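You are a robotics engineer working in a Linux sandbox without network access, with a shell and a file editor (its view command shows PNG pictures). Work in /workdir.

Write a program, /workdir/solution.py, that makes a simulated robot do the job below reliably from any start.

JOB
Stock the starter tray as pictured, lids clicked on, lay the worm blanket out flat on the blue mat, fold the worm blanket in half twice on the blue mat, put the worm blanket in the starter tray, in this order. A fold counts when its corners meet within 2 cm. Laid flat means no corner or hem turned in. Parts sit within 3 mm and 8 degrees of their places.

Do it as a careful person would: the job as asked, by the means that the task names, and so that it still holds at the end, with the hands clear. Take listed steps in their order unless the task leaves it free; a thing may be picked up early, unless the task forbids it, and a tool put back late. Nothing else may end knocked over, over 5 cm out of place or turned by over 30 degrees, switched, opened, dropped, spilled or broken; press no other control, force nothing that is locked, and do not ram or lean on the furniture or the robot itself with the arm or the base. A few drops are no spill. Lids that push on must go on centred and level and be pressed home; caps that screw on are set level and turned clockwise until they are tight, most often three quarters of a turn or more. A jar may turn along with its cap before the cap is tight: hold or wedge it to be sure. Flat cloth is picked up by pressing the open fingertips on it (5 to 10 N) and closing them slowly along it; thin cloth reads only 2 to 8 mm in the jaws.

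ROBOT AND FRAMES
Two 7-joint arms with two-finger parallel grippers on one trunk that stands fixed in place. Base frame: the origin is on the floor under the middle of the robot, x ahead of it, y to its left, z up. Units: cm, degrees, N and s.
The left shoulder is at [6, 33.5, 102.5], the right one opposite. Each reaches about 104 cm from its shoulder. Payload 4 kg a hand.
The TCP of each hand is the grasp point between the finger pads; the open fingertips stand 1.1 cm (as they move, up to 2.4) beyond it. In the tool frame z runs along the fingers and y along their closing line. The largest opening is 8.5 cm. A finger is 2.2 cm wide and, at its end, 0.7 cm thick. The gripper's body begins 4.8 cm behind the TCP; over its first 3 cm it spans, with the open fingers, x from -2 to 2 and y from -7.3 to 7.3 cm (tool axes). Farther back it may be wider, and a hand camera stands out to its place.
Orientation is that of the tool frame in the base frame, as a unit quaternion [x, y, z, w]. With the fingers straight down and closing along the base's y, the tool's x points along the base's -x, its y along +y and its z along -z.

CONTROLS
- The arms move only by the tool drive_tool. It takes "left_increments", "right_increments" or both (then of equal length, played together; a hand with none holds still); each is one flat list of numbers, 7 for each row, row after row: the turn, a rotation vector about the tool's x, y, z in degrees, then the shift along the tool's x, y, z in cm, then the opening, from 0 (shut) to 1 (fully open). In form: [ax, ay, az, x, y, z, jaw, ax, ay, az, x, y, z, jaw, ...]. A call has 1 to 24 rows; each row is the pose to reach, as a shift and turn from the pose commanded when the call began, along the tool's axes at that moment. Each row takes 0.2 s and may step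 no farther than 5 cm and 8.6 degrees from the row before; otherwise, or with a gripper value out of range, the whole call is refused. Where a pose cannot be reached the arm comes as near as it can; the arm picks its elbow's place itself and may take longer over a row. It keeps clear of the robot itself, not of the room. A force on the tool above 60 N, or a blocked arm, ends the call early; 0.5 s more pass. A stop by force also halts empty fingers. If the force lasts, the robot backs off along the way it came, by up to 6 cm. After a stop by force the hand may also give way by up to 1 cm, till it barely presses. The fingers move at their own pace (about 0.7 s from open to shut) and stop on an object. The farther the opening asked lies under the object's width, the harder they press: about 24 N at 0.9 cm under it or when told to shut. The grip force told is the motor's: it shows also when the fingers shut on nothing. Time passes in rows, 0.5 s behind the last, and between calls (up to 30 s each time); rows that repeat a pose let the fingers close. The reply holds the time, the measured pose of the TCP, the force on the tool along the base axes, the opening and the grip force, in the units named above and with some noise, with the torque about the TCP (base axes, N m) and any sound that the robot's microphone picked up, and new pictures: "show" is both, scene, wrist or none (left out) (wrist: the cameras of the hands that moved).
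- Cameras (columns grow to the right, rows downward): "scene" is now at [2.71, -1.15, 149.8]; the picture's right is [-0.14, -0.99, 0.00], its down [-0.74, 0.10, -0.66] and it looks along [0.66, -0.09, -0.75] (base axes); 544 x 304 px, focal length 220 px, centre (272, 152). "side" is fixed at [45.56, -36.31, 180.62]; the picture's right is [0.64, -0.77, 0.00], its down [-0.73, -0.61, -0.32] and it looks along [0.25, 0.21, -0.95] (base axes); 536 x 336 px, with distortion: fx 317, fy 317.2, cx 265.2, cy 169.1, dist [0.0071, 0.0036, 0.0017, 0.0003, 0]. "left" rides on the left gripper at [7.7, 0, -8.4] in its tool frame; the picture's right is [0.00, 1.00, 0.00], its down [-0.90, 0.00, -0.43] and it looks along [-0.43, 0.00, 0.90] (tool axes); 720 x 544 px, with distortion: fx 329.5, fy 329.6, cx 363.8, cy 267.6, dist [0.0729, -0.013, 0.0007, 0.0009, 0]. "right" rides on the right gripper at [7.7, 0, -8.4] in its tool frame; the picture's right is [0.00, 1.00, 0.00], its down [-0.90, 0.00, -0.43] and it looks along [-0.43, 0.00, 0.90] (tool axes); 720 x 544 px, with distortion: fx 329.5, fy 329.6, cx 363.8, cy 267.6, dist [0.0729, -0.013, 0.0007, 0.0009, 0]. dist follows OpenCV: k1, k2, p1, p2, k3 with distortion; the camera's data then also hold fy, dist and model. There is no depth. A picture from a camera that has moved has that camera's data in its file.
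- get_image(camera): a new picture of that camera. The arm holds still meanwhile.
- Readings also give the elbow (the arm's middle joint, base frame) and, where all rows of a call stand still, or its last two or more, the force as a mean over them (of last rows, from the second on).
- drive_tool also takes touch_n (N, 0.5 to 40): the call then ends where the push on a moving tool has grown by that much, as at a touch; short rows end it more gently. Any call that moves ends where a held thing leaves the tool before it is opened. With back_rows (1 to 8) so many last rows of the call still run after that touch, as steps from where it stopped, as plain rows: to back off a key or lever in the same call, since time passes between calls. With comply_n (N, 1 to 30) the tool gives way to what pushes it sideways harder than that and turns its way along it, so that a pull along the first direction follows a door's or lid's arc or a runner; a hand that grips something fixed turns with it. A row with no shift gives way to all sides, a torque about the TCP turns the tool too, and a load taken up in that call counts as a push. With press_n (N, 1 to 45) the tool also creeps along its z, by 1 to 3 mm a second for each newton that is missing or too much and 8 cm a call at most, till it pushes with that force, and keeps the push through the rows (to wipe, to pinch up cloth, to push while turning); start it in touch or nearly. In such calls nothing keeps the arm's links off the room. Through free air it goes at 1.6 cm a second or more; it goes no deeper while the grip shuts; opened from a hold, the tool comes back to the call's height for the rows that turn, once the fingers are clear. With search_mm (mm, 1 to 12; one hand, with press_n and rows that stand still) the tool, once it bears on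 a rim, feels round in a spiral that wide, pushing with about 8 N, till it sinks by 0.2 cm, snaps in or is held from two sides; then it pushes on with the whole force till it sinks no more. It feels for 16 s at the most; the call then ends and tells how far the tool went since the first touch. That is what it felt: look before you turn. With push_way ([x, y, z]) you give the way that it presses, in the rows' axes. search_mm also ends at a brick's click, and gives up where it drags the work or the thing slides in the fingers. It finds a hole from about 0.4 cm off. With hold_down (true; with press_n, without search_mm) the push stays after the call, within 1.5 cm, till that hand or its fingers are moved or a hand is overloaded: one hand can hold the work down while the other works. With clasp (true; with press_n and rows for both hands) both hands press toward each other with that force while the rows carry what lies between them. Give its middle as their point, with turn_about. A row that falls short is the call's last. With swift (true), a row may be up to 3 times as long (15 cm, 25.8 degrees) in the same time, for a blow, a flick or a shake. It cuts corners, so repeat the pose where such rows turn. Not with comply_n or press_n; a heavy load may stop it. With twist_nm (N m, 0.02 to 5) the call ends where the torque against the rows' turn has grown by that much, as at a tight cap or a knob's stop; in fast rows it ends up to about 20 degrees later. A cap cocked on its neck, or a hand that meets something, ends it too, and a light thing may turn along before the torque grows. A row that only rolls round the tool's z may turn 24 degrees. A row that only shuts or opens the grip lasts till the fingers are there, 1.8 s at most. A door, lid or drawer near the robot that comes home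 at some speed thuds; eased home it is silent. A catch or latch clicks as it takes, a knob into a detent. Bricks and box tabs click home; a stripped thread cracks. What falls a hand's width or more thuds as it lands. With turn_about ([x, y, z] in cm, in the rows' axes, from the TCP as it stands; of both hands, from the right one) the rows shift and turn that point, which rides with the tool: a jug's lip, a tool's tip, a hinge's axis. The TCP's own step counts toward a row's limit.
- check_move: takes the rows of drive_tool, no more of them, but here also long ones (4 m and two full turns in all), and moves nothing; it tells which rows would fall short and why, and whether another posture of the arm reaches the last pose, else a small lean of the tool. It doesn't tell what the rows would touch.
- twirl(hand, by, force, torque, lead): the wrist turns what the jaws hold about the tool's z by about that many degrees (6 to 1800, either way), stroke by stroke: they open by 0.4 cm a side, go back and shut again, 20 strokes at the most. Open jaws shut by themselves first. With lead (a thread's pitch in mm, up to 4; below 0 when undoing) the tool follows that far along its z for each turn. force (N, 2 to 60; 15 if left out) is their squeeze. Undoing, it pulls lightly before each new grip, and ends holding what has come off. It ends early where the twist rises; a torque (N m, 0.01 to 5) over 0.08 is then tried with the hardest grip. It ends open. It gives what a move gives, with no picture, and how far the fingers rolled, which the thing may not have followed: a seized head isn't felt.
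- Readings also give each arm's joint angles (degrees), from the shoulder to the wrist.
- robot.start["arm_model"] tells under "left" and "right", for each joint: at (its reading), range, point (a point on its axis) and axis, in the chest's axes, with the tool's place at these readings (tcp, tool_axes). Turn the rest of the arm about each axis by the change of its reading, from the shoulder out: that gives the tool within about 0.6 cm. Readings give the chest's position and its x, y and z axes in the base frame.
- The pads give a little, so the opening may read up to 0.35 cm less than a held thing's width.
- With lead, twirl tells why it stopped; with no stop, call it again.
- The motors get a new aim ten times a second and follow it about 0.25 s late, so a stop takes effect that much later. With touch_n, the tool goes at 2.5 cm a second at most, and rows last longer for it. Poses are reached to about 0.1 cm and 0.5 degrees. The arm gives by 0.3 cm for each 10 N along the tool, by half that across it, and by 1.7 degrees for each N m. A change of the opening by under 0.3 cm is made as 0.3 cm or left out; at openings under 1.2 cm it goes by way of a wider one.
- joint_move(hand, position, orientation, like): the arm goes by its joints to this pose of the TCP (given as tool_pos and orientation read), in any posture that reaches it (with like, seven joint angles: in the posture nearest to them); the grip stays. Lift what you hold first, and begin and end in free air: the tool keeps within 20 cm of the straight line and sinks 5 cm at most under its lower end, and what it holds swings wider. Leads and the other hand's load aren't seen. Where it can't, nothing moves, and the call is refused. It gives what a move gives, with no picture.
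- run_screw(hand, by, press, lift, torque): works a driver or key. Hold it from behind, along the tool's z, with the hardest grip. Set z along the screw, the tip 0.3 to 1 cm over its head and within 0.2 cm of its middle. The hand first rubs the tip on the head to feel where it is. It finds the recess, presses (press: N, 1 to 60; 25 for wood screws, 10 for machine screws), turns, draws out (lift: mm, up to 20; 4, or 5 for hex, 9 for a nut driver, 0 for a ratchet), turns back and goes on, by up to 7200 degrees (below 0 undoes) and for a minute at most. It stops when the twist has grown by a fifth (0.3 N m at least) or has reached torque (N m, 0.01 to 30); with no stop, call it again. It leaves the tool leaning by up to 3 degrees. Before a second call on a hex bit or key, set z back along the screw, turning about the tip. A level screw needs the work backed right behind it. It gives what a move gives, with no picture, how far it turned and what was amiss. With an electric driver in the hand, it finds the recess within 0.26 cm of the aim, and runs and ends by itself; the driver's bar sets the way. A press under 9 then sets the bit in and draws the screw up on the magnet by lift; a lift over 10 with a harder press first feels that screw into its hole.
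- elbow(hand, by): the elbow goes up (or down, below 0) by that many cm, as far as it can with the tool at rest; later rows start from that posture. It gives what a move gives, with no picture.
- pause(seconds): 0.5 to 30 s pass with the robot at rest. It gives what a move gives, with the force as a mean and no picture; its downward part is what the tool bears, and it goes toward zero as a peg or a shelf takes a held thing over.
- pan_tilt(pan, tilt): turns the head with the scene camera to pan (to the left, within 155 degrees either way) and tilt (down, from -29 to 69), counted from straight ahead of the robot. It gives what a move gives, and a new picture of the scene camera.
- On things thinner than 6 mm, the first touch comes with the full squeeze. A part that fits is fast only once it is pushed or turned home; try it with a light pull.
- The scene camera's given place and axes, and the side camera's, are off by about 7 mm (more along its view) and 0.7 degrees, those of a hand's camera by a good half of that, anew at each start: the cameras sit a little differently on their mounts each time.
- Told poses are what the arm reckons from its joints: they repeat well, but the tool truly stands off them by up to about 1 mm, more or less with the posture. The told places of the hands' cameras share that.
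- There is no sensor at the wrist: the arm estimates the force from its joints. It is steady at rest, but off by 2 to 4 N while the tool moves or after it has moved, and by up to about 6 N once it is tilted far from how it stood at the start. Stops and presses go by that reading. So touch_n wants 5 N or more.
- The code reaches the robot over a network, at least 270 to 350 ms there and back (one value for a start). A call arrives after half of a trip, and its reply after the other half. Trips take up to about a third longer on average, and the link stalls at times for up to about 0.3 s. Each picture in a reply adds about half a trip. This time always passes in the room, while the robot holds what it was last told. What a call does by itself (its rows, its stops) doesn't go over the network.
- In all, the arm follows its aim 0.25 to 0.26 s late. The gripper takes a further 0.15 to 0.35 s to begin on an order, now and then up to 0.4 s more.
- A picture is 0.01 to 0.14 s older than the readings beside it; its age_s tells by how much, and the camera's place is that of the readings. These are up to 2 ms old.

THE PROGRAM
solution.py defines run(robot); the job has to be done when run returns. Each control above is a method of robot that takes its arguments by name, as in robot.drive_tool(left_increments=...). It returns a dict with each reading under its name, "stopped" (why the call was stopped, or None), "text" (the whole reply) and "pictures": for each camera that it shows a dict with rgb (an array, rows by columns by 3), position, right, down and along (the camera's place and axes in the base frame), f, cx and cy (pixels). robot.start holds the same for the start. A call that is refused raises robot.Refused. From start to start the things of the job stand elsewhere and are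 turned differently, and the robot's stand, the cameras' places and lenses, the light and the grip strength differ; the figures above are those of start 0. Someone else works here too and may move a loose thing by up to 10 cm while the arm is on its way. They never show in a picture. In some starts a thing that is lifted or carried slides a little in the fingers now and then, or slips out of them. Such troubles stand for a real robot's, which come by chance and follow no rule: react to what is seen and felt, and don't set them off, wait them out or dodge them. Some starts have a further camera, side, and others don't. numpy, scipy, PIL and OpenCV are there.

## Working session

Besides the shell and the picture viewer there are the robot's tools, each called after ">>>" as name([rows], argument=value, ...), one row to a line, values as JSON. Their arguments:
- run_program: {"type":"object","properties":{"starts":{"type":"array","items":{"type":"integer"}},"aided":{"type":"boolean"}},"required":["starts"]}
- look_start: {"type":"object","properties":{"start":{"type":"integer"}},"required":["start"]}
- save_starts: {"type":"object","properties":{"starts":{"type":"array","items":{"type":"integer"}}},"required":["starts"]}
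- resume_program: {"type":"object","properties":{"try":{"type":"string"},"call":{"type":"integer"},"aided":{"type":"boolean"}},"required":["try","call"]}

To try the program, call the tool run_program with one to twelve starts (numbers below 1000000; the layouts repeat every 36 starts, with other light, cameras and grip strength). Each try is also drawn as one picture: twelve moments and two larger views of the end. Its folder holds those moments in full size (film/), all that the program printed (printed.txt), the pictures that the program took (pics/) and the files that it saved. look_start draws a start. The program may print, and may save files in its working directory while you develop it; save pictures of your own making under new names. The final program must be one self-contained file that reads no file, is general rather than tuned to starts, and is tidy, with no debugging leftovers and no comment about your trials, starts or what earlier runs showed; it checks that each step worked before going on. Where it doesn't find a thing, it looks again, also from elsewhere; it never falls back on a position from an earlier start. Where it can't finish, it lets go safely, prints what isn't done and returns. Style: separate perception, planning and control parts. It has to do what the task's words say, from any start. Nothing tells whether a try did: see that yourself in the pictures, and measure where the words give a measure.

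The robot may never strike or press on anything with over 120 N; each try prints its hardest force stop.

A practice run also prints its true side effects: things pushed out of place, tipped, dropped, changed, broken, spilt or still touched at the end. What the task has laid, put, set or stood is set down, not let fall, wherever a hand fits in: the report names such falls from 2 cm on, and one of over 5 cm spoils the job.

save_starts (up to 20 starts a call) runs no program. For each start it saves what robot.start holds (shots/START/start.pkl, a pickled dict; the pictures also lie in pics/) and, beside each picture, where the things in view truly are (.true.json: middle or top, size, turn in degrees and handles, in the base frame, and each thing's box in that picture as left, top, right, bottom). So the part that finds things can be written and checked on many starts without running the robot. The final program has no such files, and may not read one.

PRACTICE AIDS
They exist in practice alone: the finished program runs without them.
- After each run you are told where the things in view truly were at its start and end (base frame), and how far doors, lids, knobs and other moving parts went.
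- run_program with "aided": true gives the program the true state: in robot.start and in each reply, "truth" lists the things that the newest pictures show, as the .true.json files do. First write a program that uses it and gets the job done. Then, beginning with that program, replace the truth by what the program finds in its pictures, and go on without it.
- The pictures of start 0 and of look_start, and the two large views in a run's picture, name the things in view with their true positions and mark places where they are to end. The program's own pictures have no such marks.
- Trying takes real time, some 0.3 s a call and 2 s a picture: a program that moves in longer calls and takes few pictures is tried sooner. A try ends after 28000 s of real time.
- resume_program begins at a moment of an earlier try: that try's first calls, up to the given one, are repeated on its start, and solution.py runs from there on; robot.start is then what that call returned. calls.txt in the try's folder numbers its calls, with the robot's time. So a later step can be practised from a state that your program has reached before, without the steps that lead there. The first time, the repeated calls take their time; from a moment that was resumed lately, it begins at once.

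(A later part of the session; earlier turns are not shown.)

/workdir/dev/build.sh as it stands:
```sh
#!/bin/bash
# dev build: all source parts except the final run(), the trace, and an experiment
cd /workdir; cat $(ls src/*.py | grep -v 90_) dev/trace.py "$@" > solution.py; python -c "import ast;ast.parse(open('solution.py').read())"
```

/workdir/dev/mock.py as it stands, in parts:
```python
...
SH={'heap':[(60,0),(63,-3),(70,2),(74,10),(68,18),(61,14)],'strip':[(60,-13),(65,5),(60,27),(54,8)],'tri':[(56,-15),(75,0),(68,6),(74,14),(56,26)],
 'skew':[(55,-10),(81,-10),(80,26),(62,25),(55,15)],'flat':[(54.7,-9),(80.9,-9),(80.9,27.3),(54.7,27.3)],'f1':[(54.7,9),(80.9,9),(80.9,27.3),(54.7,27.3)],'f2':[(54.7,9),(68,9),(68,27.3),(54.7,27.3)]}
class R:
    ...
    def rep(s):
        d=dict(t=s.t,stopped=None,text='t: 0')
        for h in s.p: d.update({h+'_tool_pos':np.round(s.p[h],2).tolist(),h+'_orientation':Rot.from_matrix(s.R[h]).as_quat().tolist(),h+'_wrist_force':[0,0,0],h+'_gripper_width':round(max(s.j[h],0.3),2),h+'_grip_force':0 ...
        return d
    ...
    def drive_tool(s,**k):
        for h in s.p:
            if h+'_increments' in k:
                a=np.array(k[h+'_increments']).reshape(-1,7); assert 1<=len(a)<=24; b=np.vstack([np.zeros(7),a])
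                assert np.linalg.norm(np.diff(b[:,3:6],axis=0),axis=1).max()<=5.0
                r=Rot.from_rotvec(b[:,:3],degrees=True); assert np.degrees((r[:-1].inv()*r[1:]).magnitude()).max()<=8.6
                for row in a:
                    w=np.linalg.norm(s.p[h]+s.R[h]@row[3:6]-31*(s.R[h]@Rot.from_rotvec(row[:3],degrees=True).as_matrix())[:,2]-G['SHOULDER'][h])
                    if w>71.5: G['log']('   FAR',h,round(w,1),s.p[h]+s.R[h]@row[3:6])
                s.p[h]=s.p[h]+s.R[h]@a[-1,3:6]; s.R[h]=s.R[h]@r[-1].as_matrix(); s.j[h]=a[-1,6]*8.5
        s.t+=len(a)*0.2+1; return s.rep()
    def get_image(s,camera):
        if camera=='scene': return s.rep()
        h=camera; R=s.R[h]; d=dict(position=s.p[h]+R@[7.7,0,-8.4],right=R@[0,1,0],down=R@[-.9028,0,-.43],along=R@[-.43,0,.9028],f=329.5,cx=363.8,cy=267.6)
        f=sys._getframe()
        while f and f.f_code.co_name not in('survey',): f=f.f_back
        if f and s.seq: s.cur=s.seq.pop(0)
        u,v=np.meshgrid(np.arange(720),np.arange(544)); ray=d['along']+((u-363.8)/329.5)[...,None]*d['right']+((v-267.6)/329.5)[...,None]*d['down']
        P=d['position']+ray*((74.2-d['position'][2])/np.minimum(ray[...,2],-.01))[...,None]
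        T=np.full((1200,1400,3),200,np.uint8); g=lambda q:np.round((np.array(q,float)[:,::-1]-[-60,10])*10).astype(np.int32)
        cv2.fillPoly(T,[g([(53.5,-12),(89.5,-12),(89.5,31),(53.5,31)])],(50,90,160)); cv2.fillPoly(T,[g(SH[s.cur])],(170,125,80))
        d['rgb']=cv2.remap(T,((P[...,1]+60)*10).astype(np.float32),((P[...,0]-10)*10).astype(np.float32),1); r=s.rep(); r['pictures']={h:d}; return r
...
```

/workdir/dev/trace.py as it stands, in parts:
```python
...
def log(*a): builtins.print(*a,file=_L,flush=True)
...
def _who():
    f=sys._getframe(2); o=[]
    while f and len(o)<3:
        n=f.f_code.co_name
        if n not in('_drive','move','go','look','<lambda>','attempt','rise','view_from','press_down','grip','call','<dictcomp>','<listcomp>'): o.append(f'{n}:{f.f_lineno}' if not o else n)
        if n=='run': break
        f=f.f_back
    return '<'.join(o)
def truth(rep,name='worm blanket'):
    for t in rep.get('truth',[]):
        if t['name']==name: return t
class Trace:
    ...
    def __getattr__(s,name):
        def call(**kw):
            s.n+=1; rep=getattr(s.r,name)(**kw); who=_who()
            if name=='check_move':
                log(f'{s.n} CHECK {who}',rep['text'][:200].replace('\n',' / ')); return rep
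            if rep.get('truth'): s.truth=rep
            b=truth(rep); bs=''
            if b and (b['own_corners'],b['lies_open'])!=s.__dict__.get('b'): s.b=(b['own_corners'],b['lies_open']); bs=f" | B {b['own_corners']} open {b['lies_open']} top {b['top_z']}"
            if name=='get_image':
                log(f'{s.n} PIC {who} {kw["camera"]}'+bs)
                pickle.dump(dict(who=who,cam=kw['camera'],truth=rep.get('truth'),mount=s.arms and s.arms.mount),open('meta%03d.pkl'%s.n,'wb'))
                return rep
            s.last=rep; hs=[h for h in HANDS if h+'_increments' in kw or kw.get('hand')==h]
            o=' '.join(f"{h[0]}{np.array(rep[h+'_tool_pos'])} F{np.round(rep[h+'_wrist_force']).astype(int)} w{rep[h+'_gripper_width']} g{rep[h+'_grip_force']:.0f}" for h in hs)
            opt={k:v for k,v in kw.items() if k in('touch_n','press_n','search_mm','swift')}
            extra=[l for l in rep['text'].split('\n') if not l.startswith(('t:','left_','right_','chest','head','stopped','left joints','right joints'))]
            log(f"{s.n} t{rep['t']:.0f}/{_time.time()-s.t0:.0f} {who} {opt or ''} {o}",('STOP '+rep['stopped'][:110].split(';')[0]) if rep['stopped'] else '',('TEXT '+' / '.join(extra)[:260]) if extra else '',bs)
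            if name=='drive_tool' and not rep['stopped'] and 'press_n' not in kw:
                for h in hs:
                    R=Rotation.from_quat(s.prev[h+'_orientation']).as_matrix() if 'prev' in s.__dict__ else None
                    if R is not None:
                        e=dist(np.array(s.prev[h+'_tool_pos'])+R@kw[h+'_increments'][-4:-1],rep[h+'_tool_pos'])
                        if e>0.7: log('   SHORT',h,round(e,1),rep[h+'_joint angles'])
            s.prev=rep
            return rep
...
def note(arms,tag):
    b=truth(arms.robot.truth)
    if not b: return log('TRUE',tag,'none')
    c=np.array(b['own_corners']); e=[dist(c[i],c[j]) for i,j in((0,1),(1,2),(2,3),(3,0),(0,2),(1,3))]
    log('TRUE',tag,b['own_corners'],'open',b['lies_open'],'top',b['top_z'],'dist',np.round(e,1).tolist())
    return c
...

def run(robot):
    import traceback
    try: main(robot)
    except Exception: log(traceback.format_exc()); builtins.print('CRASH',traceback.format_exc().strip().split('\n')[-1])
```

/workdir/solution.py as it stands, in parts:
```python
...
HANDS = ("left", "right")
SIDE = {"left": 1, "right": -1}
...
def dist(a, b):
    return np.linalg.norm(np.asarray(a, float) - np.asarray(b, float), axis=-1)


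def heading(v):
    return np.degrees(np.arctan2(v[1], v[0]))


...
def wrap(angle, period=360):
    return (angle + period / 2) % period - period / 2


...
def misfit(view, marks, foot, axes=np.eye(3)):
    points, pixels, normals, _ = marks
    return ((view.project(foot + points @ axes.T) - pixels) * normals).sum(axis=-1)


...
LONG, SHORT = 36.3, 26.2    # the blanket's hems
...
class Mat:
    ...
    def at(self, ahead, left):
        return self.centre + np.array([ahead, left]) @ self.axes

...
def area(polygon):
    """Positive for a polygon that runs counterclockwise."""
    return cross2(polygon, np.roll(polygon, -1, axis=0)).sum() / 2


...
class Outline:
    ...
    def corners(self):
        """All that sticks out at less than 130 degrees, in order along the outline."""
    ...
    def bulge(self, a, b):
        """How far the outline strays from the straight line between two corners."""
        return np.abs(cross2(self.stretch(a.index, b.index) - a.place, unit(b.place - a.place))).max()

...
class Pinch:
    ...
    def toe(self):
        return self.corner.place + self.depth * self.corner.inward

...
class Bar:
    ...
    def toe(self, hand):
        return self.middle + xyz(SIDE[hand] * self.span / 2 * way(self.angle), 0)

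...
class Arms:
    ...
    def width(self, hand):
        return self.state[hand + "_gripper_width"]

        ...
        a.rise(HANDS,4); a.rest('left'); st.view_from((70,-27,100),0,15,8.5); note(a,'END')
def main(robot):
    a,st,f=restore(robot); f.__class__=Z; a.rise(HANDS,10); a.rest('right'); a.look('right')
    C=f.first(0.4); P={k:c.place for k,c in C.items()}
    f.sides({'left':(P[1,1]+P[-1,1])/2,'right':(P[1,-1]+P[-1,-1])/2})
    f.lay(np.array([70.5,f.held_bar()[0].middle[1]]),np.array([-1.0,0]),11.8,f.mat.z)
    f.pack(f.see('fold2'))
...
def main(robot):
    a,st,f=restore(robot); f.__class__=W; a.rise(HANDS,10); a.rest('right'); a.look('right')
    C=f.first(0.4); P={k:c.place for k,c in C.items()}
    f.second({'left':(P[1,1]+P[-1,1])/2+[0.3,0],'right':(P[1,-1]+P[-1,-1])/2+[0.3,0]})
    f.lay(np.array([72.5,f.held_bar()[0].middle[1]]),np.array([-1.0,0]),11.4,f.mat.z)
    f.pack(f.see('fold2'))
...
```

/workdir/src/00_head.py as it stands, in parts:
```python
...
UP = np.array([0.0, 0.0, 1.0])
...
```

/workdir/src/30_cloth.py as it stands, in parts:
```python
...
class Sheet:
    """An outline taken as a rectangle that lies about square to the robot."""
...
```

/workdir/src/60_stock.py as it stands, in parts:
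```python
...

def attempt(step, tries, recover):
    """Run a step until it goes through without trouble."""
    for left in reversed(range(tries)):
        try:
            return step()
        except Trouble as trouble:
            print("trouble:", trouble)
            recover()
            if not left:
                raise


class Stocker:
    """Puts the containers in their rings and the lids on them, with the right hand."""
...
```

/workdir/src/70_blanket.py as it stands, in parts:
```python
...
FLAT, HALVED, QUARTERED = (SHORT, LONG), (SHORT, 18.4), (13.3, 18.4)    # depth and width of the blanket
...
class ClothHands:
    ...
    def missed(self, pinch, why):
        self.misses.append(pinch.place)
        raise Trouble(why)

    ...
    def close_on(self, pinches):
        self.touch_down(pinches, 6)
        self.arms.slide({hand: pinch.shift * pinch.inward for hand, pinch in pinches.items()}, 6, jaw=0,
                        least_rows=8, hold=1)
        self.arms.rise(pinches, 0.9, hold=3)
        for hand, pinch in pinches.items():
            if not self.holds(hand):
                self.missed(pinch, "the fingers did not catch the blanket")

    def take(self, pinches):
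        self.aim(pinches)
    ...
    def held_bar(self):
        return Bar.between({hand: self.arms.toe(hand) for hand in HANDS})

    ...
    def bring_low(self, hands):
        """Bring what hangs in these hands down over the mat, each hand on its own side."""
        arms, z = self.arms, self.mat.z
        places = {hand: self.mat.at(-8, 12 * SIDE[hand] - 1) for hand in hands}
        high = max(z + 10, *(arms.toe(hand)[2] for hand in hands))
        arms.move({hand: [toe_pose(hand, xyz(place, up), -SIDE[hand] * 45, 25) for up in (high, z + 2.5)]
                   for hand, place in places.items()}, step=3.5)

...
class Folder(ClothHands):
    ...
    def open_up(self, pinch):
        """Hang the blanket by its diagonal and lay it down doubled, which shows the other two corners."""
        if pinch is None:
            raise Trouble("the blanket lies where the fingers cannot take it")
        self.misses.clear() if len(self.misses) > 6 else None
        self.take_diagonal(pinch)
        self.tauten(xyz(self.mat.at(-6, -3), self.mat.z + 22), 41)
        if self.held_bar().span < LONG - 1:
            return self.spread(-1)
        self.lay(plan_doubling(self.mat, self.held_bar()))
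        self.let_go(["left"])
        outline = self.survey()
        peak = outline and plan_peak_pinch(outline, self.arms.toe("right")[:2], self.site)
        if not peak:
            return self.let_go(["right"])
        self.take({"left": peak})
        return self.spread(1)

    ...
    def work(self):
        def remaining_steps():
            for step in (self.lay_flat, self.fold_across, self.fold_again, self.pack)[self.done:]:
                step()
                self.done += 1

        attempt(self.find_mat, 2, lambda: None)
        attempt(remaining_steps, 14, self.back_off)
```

```bash
cd /workdir && python - <<'E'
t=open('src/60_stock.py').read()
t=t.replace('''def attempt(step, tries, recover):
    """Run a step until it goes through without trouble."""''','''def attempt(step, tries, recover=lambda: None):
    """Run a step until it goes through without trouble."""''')
open('src/60_stock.py','w').write(t)
b=open('src/70_blanket.py').read()
b=b.replace("        self.misses.clear() if len(self.misses) > 6 else None\n","")
b=b.replace('''                self.missed(pinch, "the fingers did not catch the blanket")
''','''                self.missed(pinch, "the fingers did not catch the blanket")
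        self.misses.clear()
''')
b=b.replace("self.mat.at(-8, 12 * SIDE[hand] - 1)","self.mat.at(-8, 10 * SIDE[hand] - 1)")
b=b.replace('''        attempt(self.find_mat, 2, lambda: None)
        attempt(remaining_steps, 14, self.back_off)''','''        attempt(self.find_mat, 2)
        attempt(remaining_steps, 14, lambda: attempt(self.back_off, 3))''')
open('src/70_blanket.py','w').write(b)

d=open('dev/trace.py').read()
d=d.replace("'rise','view_from','press_down','grip','call',","'rise','view_from','press_down','grip','call','shift','slide','wrapped','step','remaining_steps',")
d=d.replace("            s.n+=1; rep=","            if _time.time()-s.t0>LIMIT: raise SystemError('out of time')\n            s.n+=1; rep=")
d=d.replace("def truth(rep,","LIMIT=5400\n_run=run\ndef truth(rep,")
d=d.replace("def run(robot):",'''def watch(cls,name,before=None,after=None):
    f=getattr(cls,name)
    def wrapped(s,*a,**k):
        if before: before(s,*a,**k)
        r=f(s,*a,**k)
        if after: after(s,r,*a,**k)
        return r
    setattr(cls,name,wrapped)
def _desc(o):
    if o is None: return 'none'
    sh=Sheet(o); r=lambda x:np.round(x,1).tolist()
    return f"cover {area(o.points)/LONG/SHORT:.2f} sides {r(dist(sh.places,np.roll(sh.places,-1,0)))} skew {np.ptp(dist(sh.places[:2],sh.places[2:])):.1f} bulge {r([o.bulge(sh.corners[k-1],sh.corners[k]) for k in range(4)])} flaw {r([c.flaw for c in sh.corners])} mis {r([sh.misfit(*z) for z in (FLAT,HALVED,QUARTERED)])} at {r(o.centre)} {sh.angle:.0f}"
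def _p(p): return f"{p.hand[0]} {p.kind} {np.round(p.place,1)} in {heading(p.inward):.0f} d{p.depth} yaw {wrap(p.yaw):.0f} op{p.opening}"
def _t(s): return f"t{s.arms.state['t']:.0f}"
def _toes(s): return ' '.join(f"{h[0]}{np.round(s.arms.toe(h),1)} w{s.arms.width(h)}" for h in HANDS)
watch(Arms,'__init__',after=lambda s,r,robot:setattr(robot,'arms',s))
watch(Stocker,'stock',after=lambda s,r:log('@ STOCKED',_t(s),s.filled))
watch(ClothHands,'find_mat',after=lambda s,r:log('@ MAT',s.mat,s.arms.mount,s.stocker.rings,s.stocker.table))
for _n in('survey','survey_bay'): watch(ClothHands,_n,after=lambda s,r,n=_n:(note(s.arms,n),log('@ SEEN',_t(s),_desc(r))))
watch(ClothHands,'aim',before=lambda s,P:log('@ aim',' | '.join(map(_p,P.values()))))
watch(ClothHands,'close_on',before=lambda s,P:log('@ close',' | '.join(str(np.round(p.place,1)) for p in P.values())),after=lambda s,r,P:(log('@ held',_toes(s)),note(s.arms,'pinched')))
watch(ClothHands,'tauten',after=lambda s,r,*a:log('@ taut %.1f'%s.held_bar().span,_toes(s),[np.round(s.arms.state[h+'_wrist_force']) for h in HANDS]))
watch(ClothHands,'lay',after=lambda s,r,*a:(note(s.arms,'laid'),log('@ laid',_toes(s))))
watch(Folder,'show_tail',after=lambda s,r,h:(log('@ TAIL',h,np.round(r[0].place,1),'flaw %.1f length %.1f'%(r[0].flaw,r[1]),_toes(s)),note(s.arms,'tail')))
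for _n in('open_up','spread','wipe','fold_across','fold_again','pack','back_off'): watch(Folder,_n,before=lambda s,*a,n=_n:log('@',n.upper(),_t(s),'call',s.arms.robot.n,*(a if n=='spread' else ())))
watch(BlanketFinder,'breadth',after=lambda s,r,*a:log('@ breadth %.1f'%r))

def run(robot):''')
open('dev/trace.py','w').write(d)
open('dev/build.sh','w').write('''#!/bin/bash
# dev build: all source parts, the trace, and an experiment
cd /workdir; cat src/*.py dev/trace.py "$@" > solution.py; python -c "import ast;ast.parse(open('solution.py').read())"
''')
open('exp/all.py','w').write('''def main(robot):
    t=Trace(robot); _run(t); note(t.arms,'END')
''')
m=open('dev/mock.py').read()
m=m.replace("SH={","SH={'tail':[(62,2),(68,18),(62,30),(56,18)],'tailr':[(62,8),(68,-8),(62,-16),(56,-8)],")
m=m.replace("'skew':[(55,-10),(81,-10),(80,26),(62,25),(55,15)],'flat':[(54.7,-9),(80.9,-9),(80.9,27.3),(54.7,27.3)],'f1':[(54.7,9),(80.9,9),(80.9,27.3),(54.7,27.3)],'f2':[(54.7,9),(68,9),(68,27.3),(54.7,27.3)]",
 "'skew':[(55,-10),(81,-10),(80,26),(62,25),(55,15)],'near':[(55.7,-9),(82.9,-9),(82.9,28.2),(57.4,26.6)],'flat':[(55.7,-9),(82.9,-9),(82.9,28.2),(55.7,28.2)],'f1':[(55,-4),(82.2,-4),(82.2,14.4),(55,14.4)],'f2':[(58.6,-4),(72,-4),(72,14.4),(58.6,14.4)],'bay':[(71.5,-35.5),(84.8,-35.5),(84.8,-17),(71.5,-17)]")
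m=m.replace("not in('survey',)","not in('survey','survey_bay','show_tail')")
m=m.replace("        if f and s.seq: s.cur=s.seq.pop(0)","        if f and s.seq: s.cur=s.seq.pop(0)\n        if s.cur=='f1' and s.j['left']<1: s.cur='f1s'")
m=m.replace("SH={","SH={'f1s':[(57,-4),(80.2,-4),(80.2,14.4),(57,14.4)],",1)
m=m.replace("s.t+=len(a)*0.2+1; return s.rep()","s.t+=len(a)*0.2+1; return s.rep()")
open('dev/mock.py','w').write(m)
E
dev/build.sh exp/all.py && time python dev/mock.py heap,tail,tailr,tri,skew,near,flat,flat,f1,f2,bay; grep -E '^@|trouble|FAR|Trace|Error|done|line' /tmp/mock/log.txt | cut -c1-200
```

```text
@ MAT Mat(centre=array([71.5,  9.5]), half=array([18.05, 21.55]), angle=np.float64(0.004946458645142177), z=74.2) {'left': array([-0.01,  0.04,  0.01,  0.03,  0.01,  0.01]), 'right': array([0., 0., 0.
@ SEEN t14 cover 0.18 sides [8.1, 16.6, 16.5, 9.8] skew 7.8 bulge [0.3, 0.2, 2.5, 2.1] flaw [1.2, 3.2, 3.8, 2.7] mis [27.4, 19.1, 8.6] at [66.0, 7.6] 37
@ OPEN_UP t14 call 15
@ aim l tip [68.  17.8] in -102 d2.8 yaw -102 op3.8
@ close [68.  17.8]
@ held l[67.5 15.2 75.6] w0.3 r[ 51.6 -22.  101.4] w8.5
@ TAIL left [62.   2.3] flaw 3.8 length 46.8 l[ 62.   28.  102.2] w0.3 r[ 51.6 -22.  101.4] w8.5
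@ aim r tip [62.   2.3] in 90 d2.8 yaw 90 op3.8
@ close [62.   2.5]
@ held l[ 62.   28.  102.2] w0.3 r[62.   5.2 75.6] w0.3
@ taut 41.0 l[65.5 27.  96.2] w0.3 r[ 65.5 -14.   96.2] w0.3 [array([0, 0, 0]), array([0, 0, 0])]
@ laid l[56.5 26.5 75.7] w0.3 r[ 56.5 -14.5  75.7] w0.3
@ SEEN t76 cover 0.14 sides [0.3, 23.2, 9.7, 16.6] skew 6.7 bulge [0.1, 0.1, 5.8, 0.2] flaw [4.3, 4.5, 1.6, 2.7] mis [26.9, 26.9, 13.0] at [62.0, -4.4] 21
@ SEEN t85 cover 0.45 sides [21.1, 40.1, 23.5, 14.2] skew 1.8 bulge [6.2, 0.1, 0.1, 0.3] flaw [0.9, 2.6, 4.1, 1.4] mis [23.0, 21.7, 21.7] at [62.8, 5.7] -0
@ OPEN_UP t85 call 46
@ aim l tip [56.2 25.7] in -62 d2.8 yaw -62 op3.8
@ close [56.1 25.7]
@ held l[57.4 23.3 75.6] w0.3 r[ 51.6 -22.  101.4] w8.5
@ TAIL left [ 78.8 -10. ] flaw 0.3 length 59.0 l[ 62.   28.  102.2] w0.3 r[ 51.6 -22.  101.4] w8.5
@ aim r tip [ 78.8 -10. ] in 135 d3.2 yaw -45 op3.8
@ close [ 80.9 -10. ]
@ held l[ 62.   28.  102.2] w0.3 r[78.8 -7.9 75.6] w0.3
@ taut 41.0 l[65.5 27.  96.2] w0.3 r[ 65.5 -14.   96.2] w0.3 [array([0, 0, 0]), array([0, 0, 0])]
@ laid l[56.5 26.5 75.7] w0.3 r[ 56.5 -14.5  75.7] w0.3
@ SEEN t141 cover 0.93 sides [25.2, 35.2, 26.8, 36.7] skew 2.4 bulge [0.0, 0.2, 0.2, 0.1] flaw [0.6, 1.3, 0.8, 0.4] mis [2.0, 18.3, 18.3] at [69.8, 8.9] 0
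@ SEEN t149 cover 0.98 sides [26.8, 36.8, 26.8, 36.7] skew 0.1 bulge [0.0, 0.1, 0.1, 0.1] flaw [0.3, 0.4, 0.7, 0.4] mis [0.5, 18.4, 18.4] at [69.3, 9.5] 0
@ FOLD_ACROSS t149 call 76
@ SEEN t151 cover 0.98 sides [26.8, 36.8, 26.8, 36.7] skew 0.1 bulge [0.0, 0.1, 0.1, 0.1] flaw [0.3, 0.4, 0.7, 0.4] mis [0.5, 18.4, 18.4] at [69.3, 9.5] 0
@ aim l edge [82.7 10. ] in -180 d2.0 yaw 0 op4.0 | r edge [55.9 10. ] in 0 d1.3 yaw 0 op4.0
@ close [82.9 10. ] | [55.8 10. ]
@ held l[81.2 10.  75.6] w0.3 r[57.  10.  75.6] w0.3
@ laid l[80.  -2.5 75.1] w0.3 r[55.6 -2.5 75.1] w0.3
   FAR left 71.7 [79.98 -3.57 87.14]
   FAR left 72.1 [79.98 -3.57 89.34]
@ FOLD_AGAIN t177 call 91
@ SEEN t182 cover 0.48 sides [26.8, 18.2, 26.8, 18.1] skew 0.1 bulge [0.1, 0.1, 0.1, 0.0] flaw [0.3, 0.3, 0.0, 0.3] mis [19.1, 0.4, 13.5] at [68.6, 5.2] 0
@ aim l edge [68.6 14.3] in -90 d1.3 yaw -90 op5.0 | r edge [68.5 -3.8] in 90 d1.3 yaw 90 op3.8
@ breadth 26.6
@ close [68.6 14.3] | [68.5 -4. ]
@ held l[68.6 13.9 75.6] w0.3 r[68.6 -2.7 75.6] w0.3
@ breadth 22.6
@ laid l[60.  14.  75.1] w0.3 r[60.  -2.8 75.1] w0.3
@ PACK t218 call 113
@ SEEN t227 cover 0.24 sides [13.1, 18.1, 13.0, 18.1] skew 0.0 bulge [0.1, 0.1, 0.1, 0.0] flaw [0.3, 0.3, 0.3, 0.3] mis [19.1, 14.2, 0.3] at [65.3, 5.2] 0
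@ aim l edge [58.8 11.3] in 0 d-0.1 yaw -90 op4.2 | r edge [58.8 -0.8] in 0 d-0.1 yaw 90 op4.2
@ close [58.5 11.3] | [58.5 -0.8]
@ held l[60.2 12.4 75.6] w0.3 r[60.2 -1.9 75.6] w0.3
@ laid l[ 73.4 -19.1  75.4] w0.3 r[ 73.5 -33.5  75.3] w0.3
@ SEEN t263 cover 0.23 sides [12.9, 17.9, 12.8, 17.9] skew 0.0 bulge [0.0, 0.0, 0.0, 0.1] flaw [0.1, 0.1, 0.3, 0.3] mis [19.3, 14.4, 0.5] at [78.1, -26.3] 0
done
real	0m20.815s
user	0m16.971s
sys	0m2.763s
```

```bash
cd /workdir && cat > exp/all.py <<'E'
def main(robot):
    stock=Stocker.stock
    def tolerant(s):
        try: stock(s)
        except Trouble as e: log('@ STOCK GAVE UP',e,s.filled)
    Stocker.stock=tolerant
    t=Trace(robot); _run(t); note(t.arms,'END')
E
dev/build.sh exp/all.py && python dev/mock.py heap,tailr,tail,tail,tri,skew,near,near,flat,flat,f1,f1,f2,f2,bay; grep -E '^@ [A-Z]|aim|trouble|FAR|Trace|Error|done|line' /tmp/mock/log.txt | cut -c1-140 | head -70
```

```text
@ MAT Mat(centre=array([71.5,  9.5]), half=array([18.05, 21.55]), angle=np.float64(0.004946458645142177), z=74.2) {'left': array([-0.01,  0.
@ SEEN t14 cover 0.18 sides [8.1, 16.6, 16.5, 9.8] skew 7.8 bulge [0.3, 0.2, 2.5, 2.1] flaw [1.2, 3.2, 3.8, 2.7] mis [27.4, 19.1, 8.6] at [6
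@ OPEN_UP t14 call 15
@ aim l tip [68.  17.8] in -102 d2.8 yaw -102 op3.8
17 t19/5 aim:1388<take<take_diagonal  l[67.42 14.74 80.66] F[0 0 0] w3.8 g0   
18 PIC aim:1393<take<take_diagonal left
@ TAIL left [ 62.  -15.8] flaw 2.1 length 64.9 l[ 62.   28.  102.2] w0.3 r[ 51.6 -22.  101.4] w8.5
@ aim r tip [ 62.  -15.8] in 90 d2.8 yaw 90 op3.8
27 t42/6 aim:1388<take<take_tail  r[ 62.03 -12.77  80.66] F[0 0 0] w3.8 g0   
28 PIC aim:1393<take<take_tail right
@ SEEN t70 cover 0.16 sides [12.7, 26.7, 0.4, 16.7] skew 10.4 bulge [0.2, 0.2, 5.7, 0.1] flaw [3.7, 3.2, 5.0, 4.2] mis [26.8, 26.8, 12.9] at
@ SEEN t79 cover 0.16 sides [12.7, 26.7, 0.4, 16.7] skew 10.4 bulge [0.2, 0.2, 5.7, 0.1] flaw [3.7, 3.2, 5.0, 4.2] mis [26.8, 26.8, 12.9] at
@ OPEN_UP t79 call 45
@ aim l tip [62.  29.5] in -90 d2.8 yaw -90 op3.8
47 t85/9 aim:1388<take<take_diagonal  l[61.96 26.47 80.66] F[0 0 0] w3.8 g0   
48 PIC aim:1393<take<take_diagonal left
@ TAIL left [ 56.  -14.8] flaw 3.6 length 63.9 l[ 62.   28.  102.2] w0.3 r[ 51.6 -22.  101.4] w8.5
@ aim r tip [ 56.  -14.8] in 65 d2.8 yaw 65 op3.8
57 t107/10 aim:1388<take<take_tail  r[ 57.34 -12.06  80.66] F[0 0 0] w3.8 g0   
58 PIC aim:1393<take<take_tail right
@ SEEN t135 cover 0.84 sides [17.8, 35.2, 25.7, 35.7] skew 3.9 bulge [0.2, 0.1, 4.8, 0.1] flaw [0.9, 2.8, 0.3, 0.6] mis [9.4, 17.3, 17.3] at
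@ SEEN t144 cover 0.93 sides [25.2, 35.2, 26.8, 36.8] skew 2.3 bulge [0.1, 0.2, 0.2, 0.1] flaw [0.6, 1.4, 0.8, 0.4] mis [2.0, 18.4, 18.4] at
@ aim l tip [82.7 28. ] in -133 d1.9 yaw 47 op4.4 | r tip [82.7 -8.8] in 135 d1.9 yaw -45 op4.4
77 t147/13 aim:1388<take<lay_flat  l[81.57 26.82 80.58] F[0 0 0] w4.4 g0 r[81.26 -7.34 80.59] F[0 0 0] w4.4 g0   
78 PIC aim:1393<take<lay_flat left
79 PIC aim:1393<take<lay_flat right
@ SPREAD t155 call 83 1
@ SEEN t178 cover 0.93 sides [25.2, 35.1, 26.9, 36.8] skew 2.3 bulge [0.1, 0.2, 0.1, 0.1] flaw [0.6, 1.4, 0.8, 0.3] mis [2.1, 18.4, 18.4] at
@ WIPE t178 call 92
@ SEEN t191 cover 0.98 sides [26.8, 36.8, 26.7, 36.8] skew 0.0 bulge [0.1, 0.1, 0.1, 0.1] flaw [0.3, 0.3, 0.6, 0.4] mis [0.5, 18.4, 18.4] at
@ FOLD_ACROSS t191 call 99
@ SEEN t193 cover 0.98 sides [26.8, 36.8, 26.7, 36.8] skew 0.0 bulge [0.1, 0.1, 0.1, 0.1] flaw [0.3, 0.3, 0.6, 0.4] mis [0.5, 18.4, 18.4] at
@ aim l edge [82.7 10. ] in -180 d2.0 yaw 0 op4.0 | r edge [55.9 10. ] in 0 d1.3 yaw 0 op4.0
104 t198/16 aim:1388<take<fold_across  l[80.64 10.   80.66] F[0 0 0] w4.0 g0 r[57.41  9.97 80.66] F[0 0 0] w4.0 g0   
105 PIC aim:1393<take<fold_across left
106 PIC aim:1393<take<fold_across right
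   FAR left 71.6 [79.98 -3.56 87.13]
   FAR left 72.1 [79.98 -3.56 89.33]
@ FOLD_AGAIN t219 call 114
@ SEEN t224 cover 0.48 sides [26.8, 18.2, 26.8, 18.1] skew 0.1 bulge [0.1, 0.1, 0.1, 0.0] flaw [0.3, 0.3, 0.0, 0.3] mis [19.1, 0.4, 13.5] at
@ aim l edge [68.6 14.3] in -90 d1.3 yaw -90 op5.0 | r edge [68.5 -3.8] in 90 d1.3 yaw 90 op3.8
118 t228/18 aim:1388<fold_again<work  l[68.61 13.   80.51] F[0 0 0] w5.0 g0 r[68.55 -2.62 80.67] F[0 0 0] w3.8 g0   
119 PIC aim:1393<fold_again<work left
120 PIC aim:1393<fold_again<work right
@ PACK t260 call 136
@ SEEN t269 cover 0.48 sides [26.8, 18.2, 26.8, 18.1] skew 0.1 bulge [0.1, 0.1, 0.1, 0.0] flaw [0.3, 0.3, 0.0, 0.3] mis [19.1, 0.4, 13.5] at
trouble: the blanket does not lie as it should
@ BACK_OFF t269 call 140
@ SEEN t281 cover 0.24 sides [13.1, 18.1, 13.0, 18.1] skew 0.0 bulge [0.1, 0.1, 0.1, 0.0] flaw [0.3, 0.3, 0.3, 0.3] mis [19.1, 14.2, 0.3] at
@ OPEN_UP t281 call 149
@ aim l tip [71.9 14.3] in -135 d3.2 yaw 45 op3.8
151 t286/22 aim:1388<take<take_diagonal  l[69.84 12.23 80.66] F[0 0 0] w3.8 g0   
152 PIC aim:1393<take<take_diagonal left
@ TAIL left [71.8 -4. ] flaw 0.0 length 53.0 l[ 62.   28.  102.2] w0.3 r[ 51.6 -22.  101.4] w8.5
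@ aim r tip [71.8 -4. ] in 135 d3.2 yaw -45 op3.8
161 t308/24 aim:1388<take<take_tail  r[69.78 -1.98 80.66] F[0 0 0] w3.8 g0   
162 PIC aim:1393<take<take_tail right
@ SEEN t340 none
@ SEEN t350 none
@ SEEN t354 cover 0.23 sides [12.9, 17.9, 12.8, 17.9] skew 0.0 bulge [0.0, 0.0, 0.0, 0.1] flaw [0.1, 0.1, 0.3, 0.3] mis [19.3, 14.4, 0.5] at
@ OPEN_UP t354 call 186
@ aim r middle [ 75.7 -31.3] in 2 d0 yaw 2 op5.0
188 t358/28 aim:1388<take<take_diagonal  r[ 75.99 -31.29  80.48] F[0 0 0] w5.0 g0   
trouble: the blanket's lowest point was not found
trouble: the blanket's lowest point was not found
trouble: the blanket's lowest point was not found
trouble: the blanket's lowest point was not found
@ BACK_OFF t440 call 219
@ SEEN t459 none
@ SEEN t463 cover 0.23 sides [12.9, 17.9, 12.8, 17.9] skew 0.0 bulge [0.0, 0.0, 0.0, 0.1] flaw [0.1, 0.1, 0.3, 0.3] mis [19.3, 14.4, 0.5] at
```

```bash
cd /workdir && python dev/mock.py heap,tail,tri,skew,near,flat,flat,f1,f2,bay; grep -E '^@ |trouble|FAR|Trace|Error|done|line' /tmp/mock/log.txt | cut -c1-140 | sed -n 10,28p
```

```text
@ held l[ 62.   28.  102.2] w0.3 r[62.   5.2 75.6] w0.3
@ taut 41.0 l[65.5 27.  96.2] w0.3 r[ 65.5 -14.   96.2] w0.3 [array([0, 0, 0]), array([0, 0, 0])]
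@ laid l[56.5 26.5 75.7] w0.3 r[ 56.5 -14.5  75.7] w0.3
@ SEEN t76 cover 0.45 sides [21.1, 40.1, 23.5, 14.2] skew 1.8 bulge [6.2, 0.1, 0.1, 0.3] flaw [0.9, 2.6, 4.1, 1.4] mis [23.0, 21.7, 21.7] at
@ aim l tip [73.7 14.1] in -170 d1.9 yaw 10 op4.4
@ close [73.9 14. ]
@ held l[72.3 13.7 75.5] w0.3 r[ 56.5 -14.5  75.7] w0.3
@ SPREAD t87 call 47 1
@ taut 35.7 l[69.5 26.3 92.2] w0.3 r[69.5 -9.4 92.2] w0.3 [array([0, 0, 0]), array([0, 0, 0])]
@ laid l[81.9 27.3 74.8] w0.3 r[81.9 -8.3 74.8] w0.3
@ SEEN t111 cover 0.84 sides [17.7, 35.3, 25.7, 35.6] skew 3.9 bulge [0.2, 0.0, 4.8, 0.1] flaw [0.9, 2.6, 0.3, 0.6] mis [9.5, 17.2, 17.2] at
@ aim l tip [79.7 25.8] in -133 d1.9 yaw 47 op4.4 | r tip [80.8 -9.8] in 136 d1.9 yaw -44 op4.4
@ close [79.9 26. ] | [81.  -9.9]
@ held l[78.8 24.8 75.5] w0.3 r[79.8 -8.8 75.6] w0.3
@ SPREAD t123 call 64 1
@ taut 35.7 l[69.5 26.3 92.2] w0.3 r[69.5 -9.4 92.2] w0.3 [array([0, 0, 0]), array([0, 0, 0])]
@ laid l[81.9 27.3 74.8] w0.3 r[81.9 -8.4 74.8] w0.3
@ SEEN t146 cover 0.93 sides [25.2, 35.2, 26.8, 36.7] skew 2.3 bulge [0.0, 0.2, 0.2, 0.1] flaw [0.6, 1.4, 0.9, 0.4] mis [2.0, 18.3, 18.3] at
@ WIPE t146 call 73
```

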